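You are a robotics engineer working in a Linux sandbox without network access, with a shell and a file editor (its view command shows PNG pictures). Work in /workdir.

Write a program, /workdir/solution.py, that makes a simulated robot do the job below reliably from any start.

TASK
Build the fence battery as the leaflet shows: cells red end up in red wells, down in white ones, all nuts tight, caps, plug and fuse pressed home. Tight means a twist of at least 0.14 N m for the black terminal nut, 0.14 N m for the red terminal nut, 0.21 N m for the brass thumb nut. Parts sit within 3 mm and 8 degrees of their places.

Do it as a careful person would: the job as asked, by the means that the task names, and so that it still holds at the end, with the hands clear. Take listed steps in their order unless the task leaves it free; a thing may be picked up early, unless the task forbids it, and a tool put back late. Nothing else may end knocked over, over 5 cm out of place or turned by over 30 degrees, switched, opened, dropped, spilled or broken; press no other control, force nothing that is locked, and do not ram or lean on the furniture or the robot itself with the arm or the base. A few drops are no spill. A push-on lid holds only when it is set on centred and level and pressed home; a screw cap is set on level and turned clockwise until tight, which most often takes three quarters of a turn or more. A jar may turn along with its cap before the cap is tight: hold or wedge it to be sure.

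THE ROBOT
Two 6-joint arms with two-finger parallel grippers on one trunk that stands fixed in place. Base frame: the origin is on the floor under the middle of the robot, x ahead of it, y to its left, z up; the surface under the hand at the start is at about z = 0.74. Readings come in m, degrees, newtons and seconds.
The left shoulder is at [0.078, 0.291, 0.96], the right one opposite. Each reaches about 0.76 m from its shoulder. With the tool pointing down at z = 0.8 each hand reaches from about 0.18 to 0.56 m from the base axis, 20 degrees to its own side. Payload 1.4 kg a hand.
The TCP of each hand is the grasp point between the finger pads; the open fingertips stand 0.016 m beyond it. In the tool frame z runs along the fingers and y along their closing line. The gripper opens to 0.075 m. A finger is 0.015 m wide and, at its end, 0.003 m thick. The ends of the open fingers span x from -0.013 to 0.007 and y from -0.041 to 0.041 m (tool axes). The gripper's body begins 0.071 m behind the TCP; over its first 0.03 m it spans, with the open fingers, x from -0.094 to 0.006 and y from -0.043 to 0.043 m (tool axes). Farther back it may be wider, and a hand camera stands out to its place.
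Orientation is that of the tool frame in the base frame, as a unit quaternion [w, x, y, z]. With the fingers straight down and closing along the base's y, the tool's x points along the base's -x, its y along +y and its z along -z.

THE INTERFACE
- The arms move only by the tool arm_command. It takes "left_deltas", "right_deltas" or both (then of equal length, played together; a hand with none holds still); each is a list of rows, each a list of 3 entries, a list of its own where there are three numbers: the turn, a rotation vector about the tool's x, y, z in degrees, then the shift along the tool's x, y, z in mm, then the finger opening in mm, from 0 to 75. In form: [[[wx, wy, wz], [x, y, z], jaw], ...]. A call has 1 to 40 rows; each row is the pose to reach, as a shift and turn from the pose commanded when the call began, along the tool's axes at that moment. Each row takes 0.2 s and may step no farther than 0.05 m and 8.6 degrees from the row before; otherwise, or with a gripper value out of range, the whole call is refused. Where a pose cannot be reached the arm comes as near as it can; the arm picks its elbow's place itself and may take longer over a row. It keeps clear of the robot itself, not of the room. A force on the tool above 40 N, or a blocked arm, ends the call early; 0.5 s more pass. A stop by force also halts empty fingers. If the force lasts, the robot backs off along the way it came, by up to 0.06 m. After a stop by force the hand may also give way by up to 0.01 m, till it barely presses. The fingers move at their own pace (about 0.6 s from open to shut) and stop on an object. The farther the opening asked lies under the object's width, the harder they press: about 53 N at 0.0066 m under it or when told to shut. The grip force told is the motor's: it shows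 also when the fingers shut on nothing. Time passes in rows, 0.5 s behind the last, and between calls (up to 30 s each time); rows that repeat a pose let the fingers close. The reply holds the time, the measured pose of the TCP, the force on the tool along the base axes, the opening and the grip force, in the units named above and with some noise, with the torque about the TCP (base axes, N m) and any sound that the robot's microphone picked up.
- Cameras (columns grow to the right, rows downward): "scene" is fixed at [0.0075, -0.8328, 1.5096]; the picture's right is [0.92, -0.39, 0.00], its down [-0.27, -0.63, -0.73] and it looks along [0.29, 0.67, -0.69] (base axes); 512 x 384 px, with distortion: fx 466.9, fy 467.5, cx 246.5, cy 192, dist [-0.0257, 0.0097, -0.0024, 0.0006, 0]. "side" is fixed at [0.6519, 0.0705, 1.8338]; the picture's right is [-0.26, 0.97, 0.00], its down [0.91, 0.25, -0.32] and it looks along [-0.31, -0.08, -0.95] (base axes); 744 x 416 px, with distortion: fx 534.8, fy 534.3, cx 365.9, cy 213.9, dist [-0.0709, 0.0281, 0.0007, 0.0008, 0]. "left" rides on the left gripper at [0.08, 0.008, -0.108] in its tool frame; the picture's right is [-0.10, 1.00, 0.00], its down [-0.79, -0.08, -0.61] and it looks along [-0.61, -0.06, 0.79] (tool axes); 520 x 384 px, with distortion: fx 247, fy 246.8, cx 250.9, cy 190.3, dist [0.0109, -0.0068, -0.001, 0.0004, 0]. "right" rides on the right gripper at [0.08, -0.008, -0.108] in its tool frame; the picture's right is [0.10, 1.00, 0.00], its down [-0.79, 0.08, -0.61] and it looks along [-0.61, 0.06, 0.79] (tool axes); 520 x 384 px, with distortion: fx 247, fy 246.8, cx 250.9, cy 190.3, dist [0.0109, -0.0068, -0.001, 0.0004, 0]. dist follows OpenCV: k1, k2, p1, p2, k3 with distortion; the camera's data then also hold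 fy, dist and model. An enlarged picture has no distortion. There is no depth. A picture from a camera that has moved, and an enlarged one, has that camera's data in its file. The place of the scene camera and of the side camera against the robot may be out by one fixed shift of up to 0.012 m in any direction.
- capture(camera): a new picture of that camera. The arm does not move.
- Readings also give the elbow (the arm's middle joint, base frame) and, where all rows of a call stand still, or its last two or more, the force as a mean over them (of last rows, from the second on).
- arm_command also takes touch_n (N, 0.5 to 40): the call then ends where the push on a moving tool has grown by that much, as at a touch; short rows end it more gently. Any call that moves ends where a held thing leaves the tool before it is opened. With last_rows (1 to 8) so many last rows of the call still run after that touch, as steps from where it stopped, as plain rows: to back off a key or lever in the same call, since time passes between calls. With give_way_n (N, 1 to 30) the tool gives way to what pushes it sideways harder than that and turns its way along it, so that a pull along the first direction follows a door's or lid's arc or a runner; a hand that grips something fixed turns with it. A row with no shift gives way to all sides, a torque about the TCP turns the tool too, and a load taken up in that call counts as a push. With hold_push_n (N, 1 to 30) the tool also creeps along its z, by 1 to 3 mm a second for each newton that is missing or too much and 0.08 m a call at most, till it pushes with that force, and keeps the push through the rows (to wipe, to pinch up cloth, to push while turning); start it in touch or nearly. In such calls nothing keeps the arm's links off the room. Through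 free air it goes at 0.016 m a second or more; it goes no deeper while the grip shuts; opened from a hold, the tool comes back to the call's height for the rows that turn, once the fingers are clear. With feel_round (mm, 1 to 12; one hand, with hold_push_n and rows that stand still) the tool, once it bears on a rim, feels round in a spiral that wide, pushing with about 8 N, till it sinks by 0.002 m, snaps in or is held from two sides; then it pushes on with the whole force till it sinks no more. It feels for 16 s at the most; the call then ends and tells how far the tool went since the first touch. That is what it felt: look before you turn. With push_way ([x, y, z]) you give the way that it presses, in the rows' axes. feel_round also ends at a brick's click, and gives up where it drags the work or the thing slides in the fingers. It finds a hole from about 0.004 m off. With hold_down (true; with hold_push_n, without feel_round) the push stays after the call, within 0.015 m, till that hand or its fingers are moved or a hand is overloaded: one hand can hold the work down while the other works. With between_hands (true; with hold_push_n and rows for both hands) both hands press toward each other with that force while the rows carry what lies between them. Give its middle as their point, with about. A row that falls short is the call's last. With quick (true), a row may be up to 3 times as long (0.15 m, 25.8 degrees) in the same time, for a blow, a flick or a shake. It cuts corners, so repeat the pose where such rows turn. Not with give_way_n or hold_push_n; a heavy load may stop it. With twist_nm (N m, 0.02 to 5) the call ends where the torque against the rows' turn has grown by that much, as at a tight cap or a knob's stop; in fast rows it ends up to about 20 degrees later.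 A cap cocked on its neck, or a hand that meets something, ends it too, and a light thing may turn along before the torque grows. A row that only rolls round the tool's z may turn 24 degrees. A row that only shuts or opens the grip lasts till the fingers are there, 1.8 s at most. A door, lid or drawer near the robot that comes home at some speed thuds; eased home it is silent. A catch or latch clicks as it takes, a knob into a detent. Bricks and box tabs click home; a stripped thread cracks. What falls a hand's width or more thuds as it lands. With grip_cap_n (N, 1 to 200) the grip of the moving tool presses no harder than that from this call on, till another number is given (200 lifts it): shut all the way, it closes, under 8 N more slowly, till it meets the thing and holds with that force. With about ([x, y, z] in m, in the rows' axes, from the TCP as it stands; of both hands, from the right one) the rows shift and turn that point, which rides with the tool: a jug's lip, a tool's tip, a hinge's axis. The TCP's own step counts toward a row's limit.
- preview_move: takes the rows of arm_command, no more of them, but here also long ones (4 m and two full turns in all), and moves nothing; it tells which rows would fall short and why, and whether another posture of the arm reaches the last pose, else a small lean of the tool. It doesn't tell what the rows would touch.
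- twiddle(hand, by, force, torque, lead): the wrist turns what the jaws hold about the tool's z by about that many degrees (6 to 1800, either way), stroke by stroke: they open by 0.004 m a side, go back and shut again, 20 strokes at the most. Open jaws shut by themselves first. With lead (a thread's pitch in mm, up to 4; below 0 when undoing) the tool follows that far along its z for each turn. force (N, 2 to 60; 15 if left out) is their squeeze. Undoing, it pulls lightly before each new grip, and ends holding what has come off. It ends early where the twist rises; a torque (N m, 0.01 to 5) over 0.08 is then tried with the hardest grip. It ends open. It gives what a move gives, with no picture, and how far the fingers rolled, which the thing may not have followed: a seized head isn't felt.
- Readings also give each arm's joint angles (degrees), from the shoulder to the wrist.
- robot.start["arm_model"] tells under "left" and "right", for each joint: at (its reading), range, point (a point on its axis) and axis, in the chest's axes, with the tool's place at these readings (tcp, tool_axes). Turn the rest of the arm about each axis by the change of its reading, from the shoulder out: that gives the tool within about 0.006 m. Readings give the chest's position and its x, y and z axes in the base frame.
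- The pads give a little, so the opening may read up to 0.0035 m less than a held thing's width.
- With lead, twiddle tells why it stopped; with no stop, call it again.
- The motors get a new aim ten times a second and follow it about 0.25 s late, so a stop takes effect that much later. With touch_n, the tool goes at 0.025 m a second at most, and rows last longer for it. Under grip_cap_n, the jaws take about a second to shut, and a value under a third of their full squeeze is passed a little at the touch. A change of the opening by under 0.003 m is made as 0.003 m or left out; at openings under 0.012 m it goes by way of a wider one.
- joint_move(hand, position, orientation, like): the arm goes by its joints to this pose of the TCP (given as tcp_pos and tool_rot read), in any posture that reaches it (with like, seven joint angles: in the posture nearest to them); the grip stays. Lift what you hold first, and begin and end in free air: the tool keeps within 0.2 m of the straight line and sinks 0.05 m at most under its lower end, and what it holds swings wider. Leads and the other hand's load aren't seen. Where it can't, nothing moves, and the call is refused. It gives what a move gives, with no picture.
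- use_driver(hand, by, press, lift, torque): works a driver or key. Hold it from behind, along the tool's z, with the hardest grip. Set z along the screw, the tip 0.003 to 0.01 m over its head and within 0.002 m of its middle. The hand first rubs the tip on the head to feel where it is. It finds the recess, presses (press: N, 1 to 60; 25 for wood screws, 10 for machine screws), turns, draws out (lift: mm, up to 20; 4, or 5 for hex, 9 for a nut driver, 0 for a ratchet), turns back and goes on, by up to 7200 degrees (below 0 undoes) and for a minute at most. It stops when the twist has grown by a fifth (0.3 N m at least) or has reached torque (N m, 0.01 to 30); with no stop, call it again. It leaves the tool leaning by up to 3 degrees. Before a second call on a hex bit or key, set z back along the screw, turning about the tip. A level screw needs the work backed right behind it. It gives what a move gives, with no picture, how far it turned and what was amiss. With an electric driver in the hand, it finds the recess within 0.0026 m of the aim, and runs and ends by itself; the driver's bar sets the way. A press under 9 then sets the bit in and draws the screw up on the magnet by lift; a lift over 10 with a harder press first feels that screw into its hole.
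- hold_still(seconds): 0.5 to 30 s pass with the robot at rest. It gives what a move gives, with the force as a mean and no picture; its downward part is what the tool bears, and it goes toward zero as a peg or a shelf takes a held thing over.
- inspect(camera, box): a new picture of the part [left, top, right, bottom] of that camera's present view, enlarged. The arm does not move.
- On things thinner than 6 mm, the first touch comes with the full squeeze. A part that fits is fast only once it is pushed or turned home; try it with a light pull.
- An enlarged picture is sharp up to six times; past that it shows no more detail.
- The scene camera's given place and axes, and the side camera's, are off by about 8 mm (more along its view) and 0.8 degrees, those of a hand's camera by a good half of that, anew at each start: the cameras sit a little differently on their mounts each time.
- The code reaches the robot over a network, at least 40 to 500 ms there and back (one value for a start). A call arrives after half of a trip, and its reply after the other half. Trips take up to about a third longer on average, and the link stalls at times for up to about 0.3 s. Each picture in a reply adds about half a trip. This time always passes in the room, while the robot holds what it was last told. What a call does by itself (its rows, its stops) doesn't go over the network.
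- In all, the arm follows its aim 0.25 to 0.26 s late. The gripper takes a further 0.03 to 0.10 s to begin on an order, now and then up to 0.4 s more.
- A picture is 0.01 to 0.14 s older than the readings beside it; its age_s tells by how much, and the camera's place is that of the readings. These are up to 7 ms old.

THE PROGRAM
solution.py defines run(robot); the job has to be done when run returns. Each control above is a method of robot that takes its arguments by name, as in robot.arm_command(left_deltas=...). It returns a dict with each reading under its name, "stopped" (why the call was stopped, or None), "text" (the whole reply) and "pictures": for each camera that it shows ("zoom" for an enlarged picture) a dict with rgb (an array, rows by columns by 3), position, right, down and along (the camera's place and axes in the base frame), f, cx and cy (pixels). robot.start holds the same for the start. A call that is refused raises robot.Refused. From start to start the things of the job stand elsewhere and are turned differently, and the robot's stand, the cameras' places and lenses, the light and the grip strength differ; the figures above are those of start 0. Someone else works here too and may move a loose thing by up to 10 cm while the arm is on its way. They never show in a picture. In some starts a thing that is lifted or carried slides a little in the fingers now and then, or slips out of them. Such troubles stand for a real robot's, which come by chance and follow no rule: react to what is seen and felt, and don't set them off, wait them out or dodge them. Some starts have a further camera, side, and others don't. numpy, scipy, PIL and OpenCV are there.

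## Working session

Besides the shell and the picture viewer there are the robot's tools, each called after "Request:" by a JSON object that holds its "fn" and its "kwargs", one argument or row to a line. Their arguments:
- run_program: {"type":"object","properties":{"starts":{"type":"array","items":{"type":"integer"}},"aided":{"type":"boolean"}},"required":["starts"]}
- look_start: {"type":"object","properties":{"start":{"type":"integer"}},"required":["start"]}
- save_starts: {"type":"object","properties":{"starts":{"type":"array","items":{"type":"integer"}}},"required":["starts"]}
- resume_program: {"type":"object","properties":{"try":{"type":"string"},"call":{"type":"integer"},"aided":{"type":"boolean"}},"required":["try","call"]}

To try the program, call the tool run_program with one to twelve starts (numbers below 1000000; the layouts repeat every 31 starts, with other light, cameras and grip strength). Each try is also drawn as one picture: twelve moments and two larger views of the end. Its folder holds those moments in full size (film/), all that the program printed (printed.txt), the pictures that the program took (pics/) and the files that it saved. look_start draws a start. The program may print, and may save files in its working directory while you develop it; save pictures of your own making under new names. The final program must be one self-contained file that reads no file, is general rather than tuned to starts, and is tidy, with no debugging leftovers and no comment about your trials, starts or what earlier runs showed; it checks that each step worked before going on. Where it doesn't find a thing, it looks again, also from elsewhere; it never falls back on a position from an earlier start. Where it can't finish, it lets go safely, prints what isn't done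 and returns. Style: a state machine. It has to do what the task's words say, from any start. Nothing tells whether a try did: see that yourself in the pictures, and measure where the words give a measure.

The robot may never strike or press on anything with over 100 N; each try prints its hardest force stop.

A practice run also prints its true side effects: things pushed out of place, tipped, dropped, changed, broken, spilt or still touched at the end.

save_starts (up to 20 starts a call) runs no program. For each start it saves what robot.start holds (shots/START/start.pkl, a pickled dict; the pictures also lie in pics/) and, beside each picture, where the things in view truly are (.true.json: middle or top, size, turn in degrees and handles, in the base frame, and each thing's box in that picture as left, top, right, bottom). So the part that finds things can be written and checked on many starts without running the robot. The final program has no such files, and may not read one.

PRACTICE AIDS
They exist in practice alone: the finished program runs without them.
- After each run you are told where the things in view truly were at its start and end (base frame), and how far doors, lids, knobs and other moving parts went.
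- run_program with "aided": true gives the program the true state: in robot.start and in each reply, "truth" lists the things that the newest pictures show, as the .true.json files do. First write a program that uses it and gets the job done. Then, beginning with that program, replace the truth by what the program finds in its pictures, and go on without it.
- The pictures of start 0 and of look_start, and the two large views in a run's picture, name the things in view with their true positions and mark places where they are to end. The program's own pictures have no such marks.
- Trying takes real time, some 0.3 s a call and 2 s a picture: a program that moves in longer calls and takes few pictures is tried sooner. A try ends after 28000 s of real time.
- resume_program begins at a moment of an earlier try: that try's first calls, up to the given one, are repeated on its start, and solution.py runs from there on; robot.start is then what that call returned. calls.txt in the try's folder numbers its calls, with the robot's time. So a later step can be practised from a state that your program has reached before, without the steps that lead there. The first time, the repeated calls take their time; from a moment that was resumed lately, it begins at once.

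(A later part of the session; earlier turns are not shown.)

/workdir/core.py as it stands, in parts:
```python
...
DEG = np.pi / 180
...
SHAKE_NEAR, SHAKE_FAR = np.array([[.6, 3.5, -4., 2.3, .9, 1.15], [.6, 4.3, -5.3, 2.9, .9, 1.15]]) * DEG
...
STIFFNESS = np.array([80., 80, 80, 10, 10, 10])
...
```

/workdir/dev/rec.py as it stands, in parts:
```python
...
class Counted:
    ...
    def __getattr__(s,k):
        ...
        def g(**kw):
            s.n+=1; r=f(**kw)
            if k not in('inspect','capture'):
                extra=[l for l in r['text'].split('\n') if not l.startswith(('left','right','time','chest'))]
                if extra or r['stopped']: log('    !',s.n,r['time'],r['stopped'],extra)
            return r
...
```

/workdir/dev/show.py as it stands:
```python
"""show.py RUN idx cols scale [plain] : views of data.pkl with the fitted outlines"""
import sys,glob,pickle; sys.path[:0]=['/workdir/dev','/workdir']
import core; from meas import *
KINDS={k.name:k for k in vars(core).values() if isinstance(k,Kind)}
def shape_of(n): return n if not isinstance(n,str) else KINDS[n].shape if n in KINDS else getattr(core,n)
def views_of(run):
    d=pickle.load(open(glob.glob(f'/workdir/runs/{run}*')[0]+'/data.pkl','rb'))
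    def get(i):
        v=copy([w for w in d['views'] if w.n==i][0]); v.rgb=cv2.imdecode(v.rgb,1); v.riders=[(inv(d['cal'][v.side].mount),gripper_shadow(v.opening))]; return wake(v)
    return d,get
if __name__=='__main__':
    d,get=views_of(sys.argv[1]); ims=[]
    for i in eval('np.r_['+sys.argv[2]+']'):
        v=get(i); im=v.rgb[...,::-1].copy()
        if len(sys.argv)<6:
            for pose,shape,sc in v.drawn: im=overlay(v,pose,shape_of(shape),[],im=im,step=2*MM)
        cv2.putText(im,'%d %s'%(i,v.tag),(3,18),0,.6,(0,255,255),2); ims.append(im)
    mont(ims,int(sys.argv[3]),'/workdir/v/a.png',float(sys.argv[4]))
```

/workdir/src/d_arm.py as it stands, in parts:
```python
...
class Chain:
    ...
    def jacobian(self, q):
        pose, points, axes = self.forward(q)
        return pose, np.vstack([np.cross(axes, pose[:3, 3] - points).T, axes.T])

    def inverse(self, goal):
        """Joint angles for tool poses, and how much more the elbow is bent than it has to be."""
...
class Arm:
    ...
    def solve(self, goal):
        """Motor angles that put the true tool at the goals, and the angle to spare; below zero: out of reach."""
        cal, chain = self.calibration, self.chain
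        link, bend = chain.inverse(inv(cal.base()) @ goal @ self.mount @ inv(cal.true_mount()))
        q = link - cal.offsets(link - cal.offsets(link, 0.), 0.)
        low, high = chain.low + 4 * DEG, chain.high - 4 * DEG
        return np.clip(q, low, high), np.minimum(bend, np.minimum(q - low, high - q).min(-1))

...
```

Request:
{"fn": "run_program", "kwargs": {
  "starts": [3,5]
}}

```text
start 3: the program ran to its end; ended at 931 s after 427 calls; force stops 1, the hardest at 40 N; side effects: pack link is still touched; picture: runs/026_start3/film.png
truly, at the start (base frame, m): cell holder middle [0.499, -0.034, 0.806], turned -91.0 degrees; lithium cell middle [0.646, 0.172, 0.784], turned -91.0 degrees; lithium cell middle [0.581, 0.173, 0.784], turned 89.0 degrees; lithium cell middle [0.647, 0.234, 0.784], turned -91.0 degrees; lithium cell middle [0.582, 0.235, 0.784], turned 89.0 degrees; lithium cell middle [0.649, 0.295, 0.784], turned -91.0 degrees; lithium cell middle [0.584, 0.297, 0.784], turned 89.0 degrees; lithium cell middle [0.65, 0.357, 0.784], turned -91.0 degrees; lithium cell middle [0.585, 0.359, 0.784], turned 89.0 degrees; copper link plate middle [0.543, -0.27, 0.757], turned -90.0 degrees; copper link plate middle [0.543, -0.39, 0.757], turned -90.0 degrees; clear terminal guard middle [0.638, -0.33, 0.769], turned -90.0 degrees; black terminal nut middle [0.469, 0.37, 0.759], turned -123.0 degrees; red terminal nut middle [0.499, 0.299, 0.759], turned -91.0 degrees; brass thumb nut middle [0.463, -0.234, 0.756], turned -90.0 degrees; white stud cap middle [0.464, -0.393, 0.758], turned 75.0 degrees
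truly, at the end (base frame, m): cell holder middle [0.499, -0.034, 0.806], turned -91.0 degrees; lithium cell middle [0.55, 0.042, 0.791], turned -173.0 degrees; lithium cell middle [0.549, -0.006, 0.791], turned 48.0 degrees; lithium cell middle [0.549, -0.062, 0.791], turned -163.0 degrees; lithium cell middle [0.548, -0.11, 0.791], turned 17.0 degrees; lithium cell middle [0.502, 0.043, 0.791], turned -123.0 degrees; lithium cell middle [0.501, -0.005, 0.791], turned 107.0 degrees; lithium cell middle [0.5, -0.061, 0.791], turned -123.0 degrees; lithium cell middle [0.5, -0.11, 0.791], turned 49.0 degrees; copper link plate middle [0.525, 0.019, 0.839], turned -91.0 degrees; copper link plate middle [0.543, -0.39, 0.757], turned -90.0 degrees; clear terminal guard middle [0.638, -0.33, 0.769], turned -90.0 degrees; black terminal nut middle [0.47, 0.37, 0.759], turned -123.0 degrees; red terminal nut middle [0.499, 0.299, 0.759], turned -91.0 degrees; brass thumb nut middle [0.463, -0.234, 0.756], turned -90.0 degrees; white stud cap middle [0.464, -0.393, 0.758], turned 75.0 degrees

start 5: the program ran to its end; ended at 792 s after 372 calls; force stops 1, the hardest at 40 N; side effects: pack link is still touched; picture: runs/026_start5/film.png
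truly, at the start (base frame, m): cell holder middle [0.32, -0.181, 0.806], turned -81.0 degrees; lithium cell middle [0.493, 0.024, 0.784], turned -90.0 degrees; lithium cell middle [0.428, 0.024, 0.784], turned 90.0 degrees; lithium cell middle [0.493, 0.086, 0.784], turned -90.0 degrees; lithium cell middle [0.428, 0.086, 0.784], turned 90.0 degrees; lithium cell middle [0.493, 0.148, 0.784], turned -90.0 degrees; lithium cell middle [0.428, 0.148, 0.784], turned 90.0 degrees; lithium cell middle [0.493, 0.21, 0.784], turned -90.0 degrees; lithium cell middle [0.428, 0.21, 0.784], turned 90.0 degrees; copper link plate middle [0.393, -0.42, 0.757], turned -90.0 degrees; copper link plate middle [0.393, -0.54, 0.757], turned -90.0 degrees; clear terminal guard middle [0.488, -0.48, 0.769], turned -90.0 degrees; black terminal nut middle [0.343, 0.21, 0.759], turned -90.0 degrees; red terminal nut middle [0.343, 0.148, 0.759], turned -90.0 degrees; brass thumb nut middle [0.284, -0.39, 0.756], turned 13.0 degrees; white stud cap middle [0.275, -0.568, 0.758], turned -116.0 degrees
truly, at the end (base frame, m): cell holder middle [0.32, -0.181, 0.806], turned -81.0 degrees; lithium cell middle [0.358, -0.098, 0.791], turned -82.0 degrees; lithium cell middle [0.365, -0.145, 0.791], turned 8.0 degrees; lithium cell middle [0.374, -0.201, 0.791], turned -82.0 degrees; lithium cell middle [0.381, -0.248, 0.791], turned -3.0 degrees; lithium cell middle [0.311, -0.106, 0.791], turned -102.0 degrees; lithium cell middle [0.318, -0.152, 0.791], turned -12.0 degrees; lithium cell middle [0.326, -0.207, 0.791], turned -112.0 degrees; lithium cell middle [0.334, -0.255, 0.791], turned 86.0 degrees; copper link plate middle [0.338, -0.125, 0.834], turned -81.0 degrees; copper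 link plate middle [0.393, -0.54, 0.757], turned -90.0 degrees; clear terminal guard middle [0.488, -0.48, 0.769], turned -90.0 degrees; black terminal nut middle [0.343, 0.21, 0.759], turned -90.0 degrees; red terminal nut middle [0.343, 0.148, 0.759], turned -90.0 degrees; brass thumb nut middle [0.284, -0.39, 0.756], turned 13.0 degrees; white stud cap middle [0.275, -0.568, 0.758], turned -116.0 degrees
```

```bash
cd /workdir && sed -n '1,75p' runs/026_start3/log.txt | cut -c1-150; echo ......; tail -45 runs/026_start3/log.txt | cut -c1-170
```

```text
== prepare cell, red end up call 0 t 0 cpu 0
  fingers left 0.77 [ 6.6  0.8 -4.4 -0.2 -0.1 -0.1]
  fingers right 0.75 [ 0.2 -6.2 -7.5  0.1  0.1  0. ]
  learn 6 right score 0.74 n 699 [ 0.   0.  -4.3 -1.7  3.2 -0. ]
== survey cell, red end up call 22 t 35 cpu 2
  learn 7 right score 0.79 n 1043 [-0.  -1.7 -1.4 -0.  -0.3 -0.1]
  learn 8 right score 0.72 n 983 [ 0.2  0.3  1.8  0.5 -0.1 -0.3]
  learn 9 right score 0.77 n 926 [-2.4  2.   0.  -0.2 -0.5  0.2]
  learn 10 right score 0.73 n 947 [ 0.3 -0.4 -0.2  0.  -0.2 -0.2]
  learn 11 right score 0.73 n 1071 [ 1.1 -1.  -1.9  0.   0.   0.1]
  learn 12 right score 0.79 n 1062 [ 0.6 -0.5  0.3 -0.3  0.  -0.3]
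  learn 13 right score 0.78 n 981 [ 0.5  1.3  0.4 -0.2 -0.1 -0.2]
  learn 14 right score 0.77 n 1054 [ 0.   0.3 -0.8 -0.  -0.2  0.3]
  learn 15 right score 0.78 n 890 [-0.2 -0.6 -0.2 -0.2 -0.  -0.2]
  part link plate (array([  48.2, -358.9,   10.1]), 'lean 0')
  part link plate (array([  48. , -237.4,    8.5]), 'lean 0')
  part brass thumb nut (array([ -33.2, -265.9,   12.2]), 'lean 0')
  part brass thumb nut (array([ -32.7, -202.6,    9.5]), 'lean 0')
  part guard (array([ 145.2, -299.2,   15.9]), 'lean 0')
  part white cap (array([ -32.1, -365. ,   11.2]), 'lean 0')
  part white cap (array([  -8.4, -446.5,    1.7]), 'lean 0')
  locate cpu 35.6
  learn 29 left score 0.80 n 924 [-1.  17.2 -6.7  0.7  4.9  2.3]
  learn 30 left score 0.79 n 1051 [ 0.1  2.8 -3.5 -0.5 -0.8 -0.2]
  learn 31 left score 0.80 n 1043 [ 0.9  2.5 -0.4  0.1  0.2  0.3]
  learn 32 left score 0.79 n 1060 [-0.1  0.1 -0.6  0.1 -0.1  0. ]
  learn 33 left score 0.76 n 1012 [ 0.8 -0.2 -1.1 -0.1  0.4  0.2]
  learn 34 left score 0.76 n 1006 [ 0.2 -0.1 -0.7  0.  -0.5 -0.1]
  learn 35 left score 0.81 n 1045 [ 0.7  0.4  0.1  0.  -0.3  0.1]
  learn 36 left score 0.76 n 1010 [ 0.4 -0.4 -0.5 -0.1  0.   0.1]
  learn 37 left score 0.79 n 948 [0.7 0.6 0.1 0.1 0.1 0.1]
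  part cell, red end up (array([155.8, 215.3,   2.5]), 'lean 1')
  part cell, red end up (array([146.4, 270.8,   7.7]), 'lean 0')
  part cell, red end up (array([146.6, 395.8,   9.4]), 'lean 0')
  part cell, red end up (array([146.8, 333.4,   8.5]), 'lean 0')
  part cell, red end down (array([ 83.3, 213.2,   4.3]), 'lean 0')
  part cell, red end down (array([ 81.9, 274.6,   6.1]), 'lean 0')
  part cell, red end down (array([ 79.7, 333.6,   6.2]), 'lean 0')
  part cell, red end down (array([ 80.3, 397. ,   7.4]), 'lean 1')
  part red terminal nut (array([ -6.1, 335. ,   6.2]), 'lean 0')
  part black terminal nut (array([-37.8, 406. ,   7.8]), 'lean 0')
  part fuse (array([ -6. , 271.2,   9.7]), 'lean 0')
  part plug (array([ -4.9, 211.9,   6.3]), 'lean 0')
  locate cpu 15.1
== choose cell, red end up call 110 t 199 cpu 59
== approach cell, red end up call 110 t 199 cpu 59
  plan cell, red end up left final cost 2.6 tilt 40 open 52 rel 46 head -50>-92 sweep 0 hold 56.4
  sight 51 0.78 (fit 0.82) [-11.8  -7.1   6.   -0.2   0.2  -0. ]
== approach cell, red end up call 112 t 219 cpu 59
  plan cell, red end up left final cost 2.5 tilt 40 open 52 rel 46 head -10>-92 sweep 0 hold 56.4
  sight 52 0.77 (fit 0.81) [-0.2  0.4  0.2  0.2  0.1  0. ]
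== grasp cell, red end up call 114 t 223 cpu 59
  glide [ 0.7  0.2  2.3 -0.1 -0.3  0.1] F [-1.9  0.7 -0.7]
  sight 53 0.46 (fit 0.81) [-0.5 -0.3 -0.1  0.   0.  -0. ]
  shut 30.7 58N [ 0.2 -0.1  0.2 -0.  -0.  -0. ]
  glide [ 1.8  0.5 -3.9  0.2  0.1  0.2] F [ 0.4  0.6 -2.9]
  inhand 54 0.83 0.82 n209 [-0.2 -0.1 -0.1  0.1 -0.2 -0.1] y -0.1 open 30.7
== insert cell, red end up call 123 t 246 cpu 60
  holder 55 0.65 n1072 [ 0.2 -0.8  0.3 -0.  -0.1 -0.1]
  inhand 56 0.81 0.81 n242 [ 1.   0.  -1.   0.   0.5 -0. ] y -0.1 open 30.7
  AIM [ 5.7  2.7 49.   0.6 -0.8  0.5] F [ 1.3 -0.4  0.2]
  holder 57 0.66 n1011 [-0.   0.7  1.7 -0.2 -0.2 -0.1]
  inhand 58 0.83 0.83 n249 [ 0.5 -0.  -0.7  0.   0.2 -0. ] y -0.1 open 30.7
  AIM [-0.4  2.1 22.4  0.4  0.3  0.2] F [-2.4 -0.1 -1.8]
  holder 59 0.65 n1000 [ 0.2  0.5  1.4 -0.1 -0.2  0. ]
  inhand 60 0.82 0.82 n201 [-0.2 -0.1  0.3  0.  -0.1 -0. ] y -0.2 open 30.7
  AIM [-0.5  0.7 11.8  0.2  0.4  0.1] F [ 3.3 -1.  -1.8]
== release cell, red end up call 135 t 273 cpu 61
  holder 61 0.67 n977 [-1.1 -0.2  0.3 -0.1 -0.1 -0.1]
  inhand 62 0.79 0.79 n182 [-0.1 -0.1 -0.1  0.   0.1 -0. ] y -0.3 open 30.7
  AIM [-0.2  0.4  1.   0.3  0.3  0.3] F [-0.6  0.9  0.6]
  glide [ 3.1 -0.3  3.5 -0.3 -0.6  0.2] F [-3.1  1.2 -0.2]
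== check cell, red end up call 140 t 281 cpu 62
  holder 63 0.65 n1147 [ 0.9  0.5  0.7 -0.1 -0.1  0.1]
  sight 64 0.72 (fit 0.79) [ 0.8  0.9  0.1 -0.1 -0.3 -0. ]
......
    ! 396 850.9 None ['stops so far: 1, the hardest at 40 N']
  inhand 167 0.56 0.58 n140 [-0.5  0.1 -0.1 -0.2 -4.7  0.1] y 0.0 open 25.6
    ! 398 855.8 None ['stops so far: 1, the hardest at 40 N']
    ! 399 858.9 None ['stops so far: 1, the hardest at 40 N']
    ! 400 862.9 None ['stops so far: 1, the hardest at 40 N']
  glide [ 0.2  0.7  4.2  0.4 -0.1  0.1] F [1.9 3.4 2.9]
    ! 401 864.4 None ['stops so far: 1, the hardest at 40 N']
    ! 402 866.1 None ['stops so far: 1, the hardest at 40 N']
    ! 403 870.6 None ['stops so far: 1, the hardest at 40 N']
  glide [-2.9 -5.4  3.8  0.3 -0.1 -0.1] F [-0.5 -0.4  0.2]
== approach link plate call 403 t 871 cpu 80
  plan link plate left final cost 0.9 tilt 25 open 46 rel 40 head -20>-52 sweep 0 hold 11.7
    ! 404 877.9 None ['stops so far: 1, the hardest at 40 N']
    ! 405 881.8 None ['stops so far: 1, the hardest at 40 N']
  sight 168 0.62 (fit 0.63) [ 1.   2.7 -1.  -0.3 -0.2 -1.1]
== grasp link plate call 406 t 882 cpu 81
    ! 407 885.8 None ['stops so far: 1, the hardest at 40 N']
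    ! 408 888.9 None ['stops so far: 1, the hardest at 40 N']
    ! 409 892.3 None ['stops so far: 1, the hardest at 40 N']
  glide [-0.4  1.3 -0.4  0.5  0.1  0.2] F [ 1.2  0.  -0.2]
  sight 169 0.52 (fit 0.55) [-0.7  0.1  0.4 -0.  -0.  -0.3]
    ! 411 894.5 None ['stops so far: 1, the hardest at 40 N']
  shut 25.6 59N [-0.2 -0.   0.  -0.1  0.  -0. ]
    ! 412 898.4 None ['stops so far: 1, the hardest at 40 N']
  glide [-8.5  4.8 -3.5  1.   1.6  0.3] F [-1.   0.8 -1.8]
  inhand 170 0.47 0.60 n155 [-3.7 -0.   5.2 -1.2 -0.6 -1.5] y -0.0 open 25.6
== insert link plate call 413 t 898 cpu 81
    ! 414 903.4 None ['stops so far: 1, the hardest at 40 N']
  holder 171 0.65 n556 [-0.3  0.3  0.7 -0.1 -0.1 -0. ]
  inhand 172 0.57 0.48 n149 [-0.5  0.1  0.7 -0.5 -0.4 -0.3] y 0.1 open 25.6
  AIM [-1.5  4.5 66.   0.7  0.4  1. ] F [-4.4  2.8 -2.5]
    ! 417 908.0 None ['stops so far: 1, the hardest at 40 N']
    ! 418 911.0 None ['stops so far: 1, the hardest at 40 N']
  holder 173 0.63 n574 [-0.3  0.4  0.2 -0.1 -0.1  0. ]
  inhand 174 0.22 0.57 n133 [ -0.4   0.2  -4.7  -0.7 -15.7  -1.8] y 0.4 open 25.6
  AIM [ -3.1   4.4  56.3 -11.6  -8.4   2.4] F [-4.6  2.8 -3. ]
    ! 421 915.6 None ['stops so far: 1, the hardest at 40 N']
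    ! 422 918.9 None ['stops so far: 1, the hardest at 40 N']
    ! 423 920.9 None ['stops so far: 1, the hardest at 40 N']
    ! 424 924.8 None ['stops so far: 1, the hardest at 40 N']
  holder 175 0.71 n752 [-2.3 -0.1  0.1 -0.   0.3 -0.1]
  inhand 176 0.63 0.70 n131 [-3.6 -0.1  4.  -0.7 -1.  -2.8] y 0.3 open 25.4
  AIM [ 0.9  0.3 24.9 -5.1 -7.5  2.4] F [ 5.8 -3.2 -1.9]
    ! 427 931.1 None ['stops so far: 1, the hardest at 40 N']
== release link plate call 427 t 931 cpu 82
```

```bash
cd /workdir && grep -h -E "^== insert|AIM|TROUBLE|!|RESTING|plan" runs/026_start5/log.txt | cut -c1-130; grep -h -E "TROUBLE|!|plan" runs/026_start3/log.txt | cut -c1-200
```

```text
  plan cell, red end up right final cost 0.5 tilt 25 open 52 rel 46 head 40>48 sweep 0 hold 54.2
== insert cell, red end up call 118 t 234 cpu 44
  AIM [-1.5 -0.7 41.1 -0.2 -0.4  0.2] F [ 2.5  1.8 -1.7]
  AIM [ 0.9 -1.1 29.  -0.3 -0.   0.1] F [-0.3  0.2 -1.3]
  AIM [ 0.1  0.9 14.5 -0.1 -0.2  0. ] F [ 0.4 -0.2 -1.3]
  AIM [ 0.5  0.7  1.1  0.1 -0.2  0.1] F [ 0.4 -0.4  0.5]
  RESTING [ 0.4  0.4  0.7 -0.2 -0.   0. ]
  plan cell, red end up right final cost 1.3 tilt 30 open 52 rel 46 head 40>48 sweep 0 hold 55.0
== insert cell, red end up call 146 t 287 cpu 46
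  AIM [-4.1  2.4 42.2 -0.5  0.1  0.1] F [ 2.   0.7 -1.1]
  AIM [-1.4 -0.1 26.9 -0.2  0.  -0.1] F [ 0.1  0.7 -1.7]
  AIM [ 0.7  0.5 15.7  0.2 -0.1 -0. ] F [-0.3 -0.7 -1.4]
  AIM [ 1.1  0.8  0.7  0.1 -0.2 -0.2] F [ 0.5 -0.6  1. ]
  RESTING [ 0.7  0.3  0.2 -0.1 -0.1 -0.3]
  plan cell, red end up left final cost 0.5 tilt 20 open 52 rel 46 head -20>-32 sweep 0 hold 53.4
== insert cell, red end up call 177 t 354 cpu 49
  AIM [-4.6 -2.5 46.6 -0.4 -0.2 -0.5] F [ 0.1 -0.3 -0.3]
  AIM [ 1.  -1.  28.  -0.3  0.3  0.3] F [ 0.2  0.7 -1.3]
  AIM [-1.3  1.5 13.5  0.2  0.4 -0. ] F [-1.  -0.6 -0.6]
  AIM [-0.4  0.3  2.2  0.1  0.3 -0.2] F [-0.9  0.1  1.1]
  RESTING [-0.3  0.6  2.   0.1  0.3 -0.2]
  plan cell, red end up left final cost 1.2 tilt 30 open 52 rel 46 head -10>-32 sweep 0 hold 55.0
== insert cell, red end up call 206 t 415 cpu 51
  AIM [-6.7 -2.6 32.4  0.9  0.6 -0.4] F [ 3.2 -7.  -1.5]
  AIM [ 2.8  2.1 24.9 -0.1 -0.2  0.3] F [-1.7  3.2 -2.6]
  AIM [-0.7  0.3 12.2 -0.1 -0.1  0.2] F [ 1.1 -2.1 -1.9]
  AIM [-0.3  0.2  1.3 -0.  -0.1  0. ] F [ 0.7 -2.2  1.9]
  RESTING [-0.4  0.9  1.4  0.   0.2  0. ]
  plan cell, red end down right final cost 0.5 tilt 15 open 52 rel 46 head 40>-42 sweep 0 hold 52.6
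== insert cell, red end down call 235 t 484 cpu 54
  AIM [-0.8  2.6 41.8 -0.  -0.1  0.1] F [-0.1  0.7 -0.3]
  AIM [ 0.7 -1.8 26.   0.2  0.2 -0.2] F [-0.5 -0.6 -2.5]
  AIM [-0.4 -0.1 14.8 -0.5  0.2 -0.1] F [ 0.3  0.8 -0.5]
  AIM [-0.4  0.2  1.2  0.5  0.9 -0. ] F [ 0.6 -0.8  1.5]
  RESTING [ 0.3 -0.   1.1  0.1  0.1  0.1]
  plan cell, red end down right final cost 0.6 tilt 25 open 52 rel 46 head 50>-42 sweep 0 hold 54.2
== insert cell, red end down call 266 t 551 cpu 56
  AIM [-2.1  1.1 40.7 -0.8 -0.3 -0. ] F [ 0.1 -0.1 -0.3]
  AIM [ 0.1 -0.4 26.6 -0.1  0.3 -0.1] F [-1.2 -1.2 -1.5]
  AIM [ 0.  -0.7 14.9  0.1  0.1 -0.3] F [-0.2  0.6 -2.2]
  AIM [ 0.9  0.   0.3 -0.1  0.2 -0.2] F [ 0.3 -0.1  0.6]
  RESTING [ 0.7 -0.1  1.7  0.1  0.1 -0.2]
  plan cell, red end down left final cost 1.0 tilt 25 open 52 rel 46 head -20>-122 sweep 0 hold 54.2
== insert cell, red end down call 295 t 612 cpu 58
  AIM [-2.   0.2 38.1 -2.7  3.4 -0.3] F [ 3.1 -3.7 -1.2]
  AIM [-0.7 -0.9 25.9  0.1 -0.1 -0. ] F [ 1.8 -1.6 -1.7]
  AIM [-1.3  0.2 11.8  0.2  0.4 -0.1] F [-0.3  0.6 -2.5]
    ! 308 640.8 stopped in row 4 (left hand): the force on the tool passed its limit at 40 N (the readings are from after the stop
  AIM [-1.9 -0.2  2.8 -0.2  0.9 -0.5] F [-0.6  1.   1. ]
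    ! 311 643.4 None ['stops so far: 1, the hardest at 40 N']
    ! 312 645.1 None ['stops so far: 1, the hardest at 40 N']
    ! 313 648.9 None ['stops so far: 1, the hardest at 40 N']
  RESTING [ 0.9  1.5  1.  -0.2  0.1 -0.5]
  plan cell, red end down right final cost 2.7 tilt 40 open 52 rel 46 head 50>48 sweep 0 hold 56.4
    ! 316 657.6 None ['stops so far: 1, the hardest at 40 N']
    ! 317 665.4 None ['stops so far: 1, the hardest at 40 N']
    ! 319 669.0 None ['stops so far: 1, the hardest at 40 N']
    ! 320 672.0 None ['stops so far: 1, the hardest at 40 N']
    ! 321 675.9 None ['stops so far: 1, the hardest at 40 N']
    ! 323 679.7 None ['stops so far: 1, the hardest at 40 N']
    ! 324 682.8 None ['stops so far: 1, the hardest at 40 N']
    ! 325 684.4 None ['stops so far: 1, the hardest at 40 N']
    ! 326 688.4 None ['stops so far: 1, the hardest at 40 N']
== insert cell, red end down call 327 t 688 cpu 60
    ! 328 696.8 None ['stops so far: 1, the hardest at 40 N']
  AIM [-6.5  0.3 34.6 -0.8  1.2 -0.3] F [-0.4  0.8  0.1]
    ! 331 701.4 None ['stops so far: 1, the hardest at 40 N']
    ! 332 704.4 None ['stops so far: 1, the hardest at 40 N']
  AIM [-1.  -1.5 22.5 -0.   0.2 -0.7] F [ 1.1 -0.5 -1.6]
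    ! 335 709.1 None ['stops so far: 1, the hardest at 40 N']
    ! 336 712.3 None ['stops so far: 1, the hardest at 40 N']
    ! 337 714.3 None ['stops so far: 1, the hardest at 40 N']
    ! 338 718.0 None ['stops so far: 1, the hardest at 40 N']
  AIM [-0.2  1.  12.  -0.   0.1 -0.3] F [ 1.7 -0.5 -1.8]
    ! 341 723.6 None ['stops so far: 1, the hardest at 40 N']
  AIM [ 1.6  2.1  1.1  0.6 -0.1 -0.4] F [ 0.7 -1.   5.2]
    ! 344 726.2 None ['stops so far: 1, the hardest at 40 N']
    ! 345 727.9 None ['stops so far: 1, the hardest at 40 N']
    ! 346 731.7 None ['stops so far: 1, the hardest at 40 N']
  RESTING [ 1.6  1.7  0.5 -0.3 -0.  -0.4]
  plan link plate right final cost 0.6 tilt 10 open 46 rel 40 head -3>8 sweep 0 hold 9.2
    ! 349 738.1 None ['stops so far: 1, the hardest at 40 N']
    ! 351 742.0 None ['stops so far: 1, the hardest at 40 N']
    ! 352 745.1 None ['stops so far: 1, the hardest at 40 N']
    ! 353 748.7 None ['stops so far: 1, the hardest at 40 N']
    ! 355 752.3 None ['stops so far: 1, the hardest at 40 N']
    ! 356 755.4 None ['stops so far: 1, the hardest at 40 N']
    ! 357 757.4 None ['stops so far: 1, the hardest at 40 N']
    ! 358 761.4 None ['stops so far: 1, the hardest at 40 N']
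== insert link plate call 359 t 761 cpu 63
    ! 360 767.1 None ['stops so far: 1, the hardest at 40 N']
  AIM [-3.   0.2 65.9 -0.2  1.6 -0.6] F [ 0.3 -0.1  0.1]
    ! 363 771.5 None ['stops so far: 1, the hardest at 40 N']
    ! 364 774.7 None ['stops so far: 1, the hardest at 40 N']
  AIM [-0.4 -0.1 49.6  0.4 -0.3 -0.5] F [ 0.3  0.3 -1.7]
    ! 367 779.1 None ['stops so far: 1, the hardest at 40 N']
    ! 368 781.2 None ['stops so far: 1, the hardest at 40 N']
    ! 369 784.8 None ['stops so far: 1, the hardest at 40 N']
  AIM [-1.8 -0.5 35.9 -0.5  0.5 -0.2] F [-1.6  0.6 -2.2]
    ! 372 791.7 None ['stops so far: 1, the hardest at 40 N']
  plan cell, red end up left final cost 2.6 tilt 40 open 52 rel 46 head -50>-92 sweep 0 hold 56.4
  plan cell, red end up left final cost 2.5 tilt 40 open 52 rel 46 head -10>-92 sweep 0 hold 56.4
  plan cell, red end up left final cost 3.4 tilt 45 open 52 rel 46 head -10>-82 sweep 0 hold 57.1
  plan cell, red end up left final cost 1.1 tilt 30 open 52 rel 46 head 0>-32 sweep 0 hold 55.0
  plan cell, red end up left final cost 1.0 tilt 30 open 52 rel 46 head 0>-32 sweep 0 hold 55.0
  plan cell, red end down left final cost 1.5 tilt 30 open 52 rel 46 head -10>-52 sweep 0 hold 55.0
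    ! 256 529.7 stopped in row 4 (left hand): the force on the tool passed its limit at 40 N (the readings are from after the stop); the commanded pose is now the measured one ['stops so far: 1, the h
    ! 259 532.3 None ['stops so far: 1, the hardest at 40 N']
    ! 260 533.9 None ['stops so far: 1, the hardest at 40 N']
    ! 261 537.9 None ['stops so far: 1, the hardest at 40 N']
  plan cell, red end down left final cost 3.0 tilt 40 open 52 rel 46 head 20>-52 sweep 0 hold 56.4
    ! 264 544.2 None ['stops so far: 1, the hardest at 40 N']
    ! 266 548.0 None ['stops so far: 1, the hardest at 40 N']
    ! 267 551.0 None ['stops so far: 1, the hardest at 40 N']
    ! 268 554.9 None ['stops so far: 1, the hardest at 40 N']
    ! 270 558.5 None ['stops so far: 1, the hardest at 40 N']
    ! 271 561.7 None ['stops so far: 1, the hardest at 40 N']
    ! 272 563.5 None ['stops so far: 1, the hardest at 40 N']
    ! 273 567.6 None ['stops so far: 1, the hardest at 40 N']
    ! 275 574.3 None ['stops so far: 1, the hardest at 40 N']
    ! 278 578.7 None ['stops so far: 1, the hardest at 40 N']
    ! 281 583.2 None ['stops so far: 1, the hardest at 40 N']
    ! 282 586.5 None ['stops so far: 1, the hardest at 40 N']
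    ! 283 588.5 None ['stops so far: 1, the hardest at 40 N']
    ! 284 592.2 None ['stops so far: 1, the hardest at 40 N']
    ! 287 596.7 None ['stops so far: 1, the hardest at 40 N']
    ! 288 599.7 None ['stops so far: 1, the hardest at 40 N']
    ! 291 604.2 None ['stops so far: 1, the hardest at 40 N']
    ! 292 607.4 None ['stops so far: 1, the hardest at 40 N']
    ! 293 609.5 None ['stops so far: 1, the hardest at 40 N']
    ! 294 613.1 None ['stops so far: 1, the hardest at 40 N']
    ! 297 618.2 None ['stops so far: 1, the hardest at 40 N']
    ! 300 620.8 None ['stops so far: 1, the hardest at 40 N']
    ! 301 622.4 None ['stops so far: 1, the hardest at 40 N']
    ! 302 626.5 None ['stops so far: 1, the hardest at 40 N']
  plan cell, red end down left final cost 2.1 tilt 30 open 52 rel 42 head 0>18 sweep 0 hold 55.0
    ! 305 633.7 None ['stops so far: 1, the hardest at 40 N']
    ! 307 637.5 None ['stops so far: 1, the hardest at 40 N']
    ! 308 640.6 None ['stops so far: 1, the hardest at 40 N']
    ! 309 644.6 None ['stops so far: 1, the hardest at 40 N']
    ! 311 648.2 None ['stops so far: 1, the hardest at 40 N']
    ! 312 651.2 None ['stops so far: 1, the hardest at 40 N']
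    ! 313 652.8 None ['stops so far: 1, the hardest at 40 N']
    ! 314 656.9 None ['stops so far: 1, the hardest at 40 N']
    ! 316 663.5 None ['stops so far: 1, the hardest at 40 N']
    ! 319 668.1 None ['stops so far: 1, the hardest at 40 N']
    ! 320 671.1 None ['stops so far: 1, the hardest at 40 N']
    ! 323 675.7 None ['stops so far: 1, the hardest at 40 N']
    ! 324 677.8 None ['stops so far: 1, the hardest at 40 N']
    ! 325 681.4 None ['stops so far: 1, the hardest at 40 N']
    ! 328 686.6 None ['stops so far: 1, the hardest at 40 N']
    ! 331 689.3 None ['stops so far: 1, the hardest at 40 N']
    ! 332 691.0 None ['stops so far: 1, the hardest at 40 N']
    ! 333 694.8 None ['stops so far: 1, the hardest at 40 N']
  plan cell, red end down left via cost 2.9 tilt 15 open 52 rel 46 head 10>-20 sweep 0 hold 52.6
    ! 336 702.4 None ['stops so far: 1, the hardest at 40 N']
    ! 338 706.2 None ['stops so far: 1, the hardest at 40 N']
    ! 339 709.2 None ['stops so far: 1, the hardest at 40 N']
    ! 340 713.3 None ['stops so far: 1, the hardest at 40 N']
    ! 342 716.9 None ['stops so far: 1, the hardest at 40 N']
    ! 343 720.0 None ['stops so far: 1, the hardest at 40 N']
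    ! 344 721.7 None ['stops so far: 1, the hardest at 40 N']
    ! 345 725.7 None ['stops so far: 1, the hardest at 40 N']
    ! 347 730.6 None ['stops so far: 1, the hardest at 40 N']
    ! 349 734.5 None ['stops so far: 1, the hardest at 40 N']
    ! 350 738.8 None ['stops so far: 1, the hardest at 40 N']
    ! 351 740.0 None ['stops so far: 1, the hardest at 40 N']
    ! 352 741.7 None ['stops so far: 1, the hardest at 40 N']
    ! 353 745.7 None ['stops so far: 1, the hardest at 40 N']
  plan cell, red end down right final cost 1.1 tilt 25 open 52 rel 46 head 50>38 sweep 0 hold 54.2
    ! 354 749.5 None ['stops so far: 1, the hardest at 40 N']
    ! 355 756.6 None ['stops so far: 1, the hardest at 40 N']
    ! 357 760.3 None ['stops so far: 1, the hardest at 40 N']
    ! 358 764.4 None ['stops so far: 1, the hardest at 40 N']
    ! 360 768.0 None ['stops so far: 1, the hardest at 40 N']
    ! 361 771.0 None ['stops so far: 1, the hardest at 40 N']
    ! 362 772.6 None ['stops so far: 1, the hardest at 40 N']
    ! 363 776.5 None ['stops so far: 1, the hardest at 40 N']
    ! 365 783.1 None ['stops so far: 1, the hardest at 40 N']
    ! 368 787.7 None ['stops so far: 1, the hardest at 40 N']
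    ! 369 790.8 None ['stops so far: 1, the hardest at 40 N']
    ! 372 795.4 None ['stops so far: 1, the hardest at 40 N']
    ! 373 797.4 None ['stops so far: 1, the hardest at 40 N']
    ! 374 801.0 None ['stops so far: 1, the hardest at 40 N']
    ! 377 806.7 None ['stops so far: 1, the hardest at 40 N']
    ! 380 809.3 None ['stops so far: 1, the hardest at 40 N']
    ! 381 810.9 None ['stops so far: 1, the hardest at 40 N']
    ! 382 814.8 None ['stops so far: 1, the hardest at 40 N']
  plan link plate right via cost 3.0 tilt 25 open 46 rel 40 head 29>60 sweep 0 hold 8.7
    ! 385 820.5 None ['stops so far: 1, the hardest at 40 N']
    ! 387 824.4 None ['stops so far: 1, the hardest at 40 N']
    ! 388 827.5 None ['stops so far: 1, the hardest at 40 N']
    ! 389 831.1 None ['stops so far: 1, the hardest at 40 N']
    ! 391 834.7 None ['stops so far: 1, the hardest at 40 N']
    ! 392 837.7 None ['stops so far: 1, the hardest at 40 N']
    ! 393 839.3 None ['stops so far: 1, the hardest at 40 N']
    ! 394 843.2 None ['stops so far: 1, the hardest at 40 N']
    ! 396 850.9 None ['stops so far: 1, the hardest at 40 N']
    ! 398 855.8 None ['stops so far: 1, the hardest at 40 N']
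    ! 399 858.9 None ['stops so far: 1, the hardest at 40 N']
    ! 400 862.9 None ['stops so far: 1, the hardest at 40 N']
    ! 401 864.4 None ['stops so far: 1, the hardest at 40 N']
    ! 402 866.1 None ['stops so far: 1, the hardest at 40 N']
    ! 403 870.6 None ['stops so far: 1, the hardest at 40 N']
  plan link plate left final cost 0.9 tilt 25 open 46 rel 40 head -20>-52 sweep 0 hold 11.7
    ! 404 877.9 None ['stops so far: 1, the hardest at 40 N']
    ! 405 881.8 None ['stops so far: 1, the hardest at 40 N']
    ! 407 885.8 None ['stops so far: 1, the hardest at 40 N']
    ! 408 888.9 None ['stops so far: 1, the hardest at 40 N']
    ! 409 892.3 None ['stops so far: 1, the hardest at 40 N']
    ! 411 894.5 None ['stops so far: 1, the hardest at 40 N']
    ! 412 898.4 None ['stops so far: 1, the hardest at 40 N']
    ! 414 903.4 None ['stops so far: 1, the hardest at 40 N']
    ! 417 908.0 None ['stops so far: 1, the hardest at 40 N']
    ! 418 911.0 None ['stops so far: 1, the hardest at 40 N']
    ! 421 915.6 None ['stops so far: 1, the hardest at 40 N']
    ! 422 918.9 None ['stops so far: 1, the hardest at 40 N']
    ! 423 920.9 None ['stops so far: 1, the hardest at 40 N']
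    ! 424 924.8 None ['stops so far: 1, the hardest at 40 N']
    ! 427 931.1 None ['stops so far: 1, the hardest at 40 N']
```

```bash
cd /workdir && sed -i "s/if not l.startswith(('left','right','time','chest'))/if not l.startswith(('left','right','time','chest','stops so far'))/" dev/rec.py && grep -v "stops so far" runs/026_start3/log.txt | sed -n '/plan link plate right/,$p' | head -16 | cut -c1-150; grep -v "stops so far" runs/026_start5/log.txt | sed -n '/plan link plate/,$p' | cut -c1-150; python3 dev/show.py 026_start3 166,167,170,172,174,176 3 .9
```

```text
  plan link plate right via cost 3.0 tilt 25 open 46 rel 40 head 29>60 sweep 0 hold 8.7
  sight 164 0.62 (fit 0.63) [-0.6  0.2  0.4 -0.  -0.1  0. ]
== grasp link plate call 386 t 820 cpu 80
  glide [ 2.5  1.1  3.1  0.1 -0.6 -0.1] F [ 0.   0.4 -0.1]
  sight 165 0.48 (fit 0.49) [-0.6 -1.5 -0.3  0.1  0.1 -0.4]
  shut 25.6 58N [ 0.3 -0.   0.1  0.  -0.  -0. ]
  glide [-6.6 -0.8 -7.3 -0.   1.4 -0.1] F [-0.1 -0.4 -1.7]
  inhand 166 0.52 0.53 n146 [-0.1 -0.   0.5 -0.3 -0.8 -0.6] y -0.0 open 25.6
== set_down link plate call 395 t 843 cpu 80
  inhand 167 0.56 0.58 n140 [-0.5  0.1 -0.1 -0.2 -4.7  0.1] y 0.0 open 25.6
  glide [ 0.2  0.7  4.2  0.4 -0.1  0.1] F [1.9 3.4 2.9]
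  glide [-2.9 -5.4  3.8  0.3 -0.1 -0.1] F [-0.5 -0.4  0.2]
== approach link plate call 403 t 871 cpu 80
  plan link plate left final cost 0.9 tilt 25 open 46 rel 40 head -20>-52 sweep 0 hold 11.7
  sight 168 0.62 (fit 0.63) [ 1.   2.7 -1.  -0.3 -0.2 -1.1]
== grasp link plate call 406 t 882 cpu 81
  plan link plate right final cost 0.6 tilt 10 open 46 rel 40 head -3>8 sweep 0 hold 9.2
  sight 153 0.61 (fit 0.64) [ 0.8  0.4  0.8 -0.2 -0.7  1.9]
== grasp link plate call 350 t 738 cpu 63
  glide [-3.1 -1.  -3.7 -0.2  0.2 -0.4] F [0.2 0.  0.7]
  sight 154 0.59 (fit 0.62) [ 0.2 -0.3 -0.  -0.  -0.   0.1]
  shut 26.1 51N [-0.   0.1  0.   0.1  0.  -0. ]
  glide [-5.2  0.6 -8.2  0.1  1.  -0.2] F [ 0.3 -0.6 -2.1]
  inhand 155 0.61 0.61 n195 [ 0.1 -0.1  0.  -0.  -1.6 -0.1] y -0.1 open 26.1
== insert link plate call 359 t 761 cpu 63
  holder 156 0.59 n517 [ 1.   0.4  1.1 -0.1 -0.2 -0.4]
  inhand 157 0.66 0.66 n193 [ 0.4 -0.1 -0.4  0.3  1.2  0.6] y -0.2 open 26.1
  AIM [-3.   0.2 65.9 -0.2  1.6 -0.6] F [ 0.3 -0.1  0.1]
  holder 158 0.54 n409 [-0.6  1.   0.9 -0.1 -0.1  0.2]
  inhand 159 0.66 0.45 n194 [-0.1  0.1 -0.1 -0.2 -0.9 -0.1] y -0.1 open 26.1
  AIM [-0.4 -0.1 49.6  0.4 -0.3 -0.5] F [ 0.3  0.3 -1.7]
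  holder 160 0.60 n540 [ 0.2 -0.2  0.8 -0.  -0.2 -0.1]
  inhand 161 0.63 0.63 n191 [ 0.2 -0.1  0.   0.  -0.4 -0.2] y -0.1 open 26.1
  AIM [-1.8 -0.5 35.9 -0.5  0.5 -0.2] F [-1.6  0.6 -2.2]
== release link plate call 372 t 792 cpu 64
```

View /workdir/v/a.png

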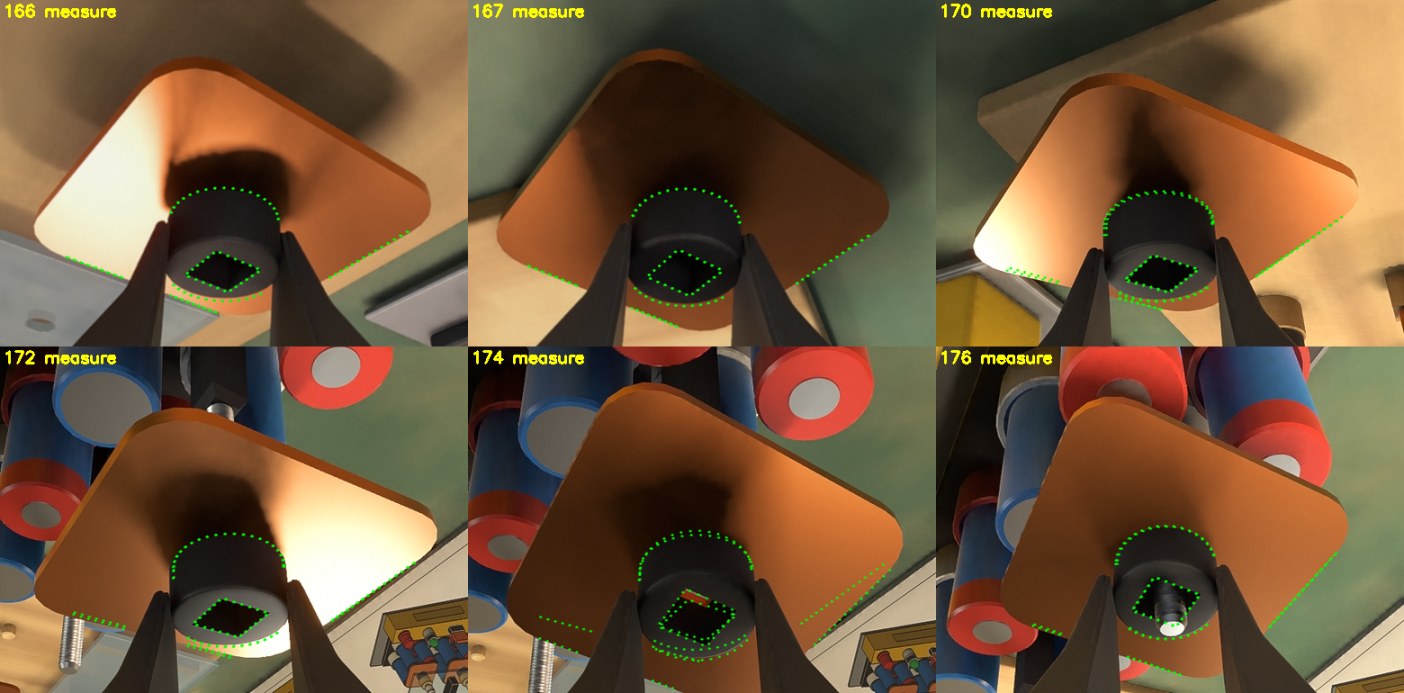

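```bash
cd /workdir/dev && python3 - <<'EOF'
from show import *
for run in('026_start3','026_start5'):
    d,get=views_of(run); C=d['calls']
    for i,c in enumerate(C):
        if not c['ok']:
            ch=d['cal'][c['side']].chain
            for k in(i-1,i):
                q=C[k]['q']; pose,J=ch.jacobian(q); print(run,k,C[k]['n'],q/DEG,'bend',ch.inverse(pose)[1]/DEG+16,C[k]['F'],C[k]['tool'][:3,3])
            pose,J=ch.jacobian(C[i-1]['q']); far=np.clip((abs(J[2,1])-.3)/.25,0,1); A=SHAKE_NEAR+far*(SHAKE_FAR-SHAKE_NEAR)
            print('  tremble as wrench',np.linalg.solve(J.T,STIFFNESS*A),'as motion',(J@A)[:3]*1000)
EOF
```

```text
026_start3 139 14 [ 32.18  55.86  54.72  36.75  82.41 -20.1 ] bend 40.957397712266854 [-0.1 -0.8 -2.2] [0.55 0.   0.84]
026_start3 140 16 [ 32.03  56.8   55.31  35.62  81.59 -20.6 ] bend 41.549352845169295 [-2.5  1.5 -0.6] [ 0.55 -0.    0.83]
  tremble as wrench [ 98.43 -62.27  17.64  15.79  23.6   -1.49] as motion [  0.96  -5.71 -15.35]
026_start5 168 14 [ 58.57  54.83  56.    54.69  68.31 -60.4 ] bend 42.2219546008099 [-0.3  0.6 -2.5] [ 0.32 -0.16  0.83]
026_start5 169 16 [ 58.46  55.24  57.38  53.06  68.02 -60.91] bend 43.59788436888958 [-0.6  1.   1. ] [ 0.32 -0.16  0.82]
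  tremble as wrench [ 60.36 -90.34  16.78  23.59  13.66  -5.97] as motion [ -1.39  -3.99 -13.41]
```

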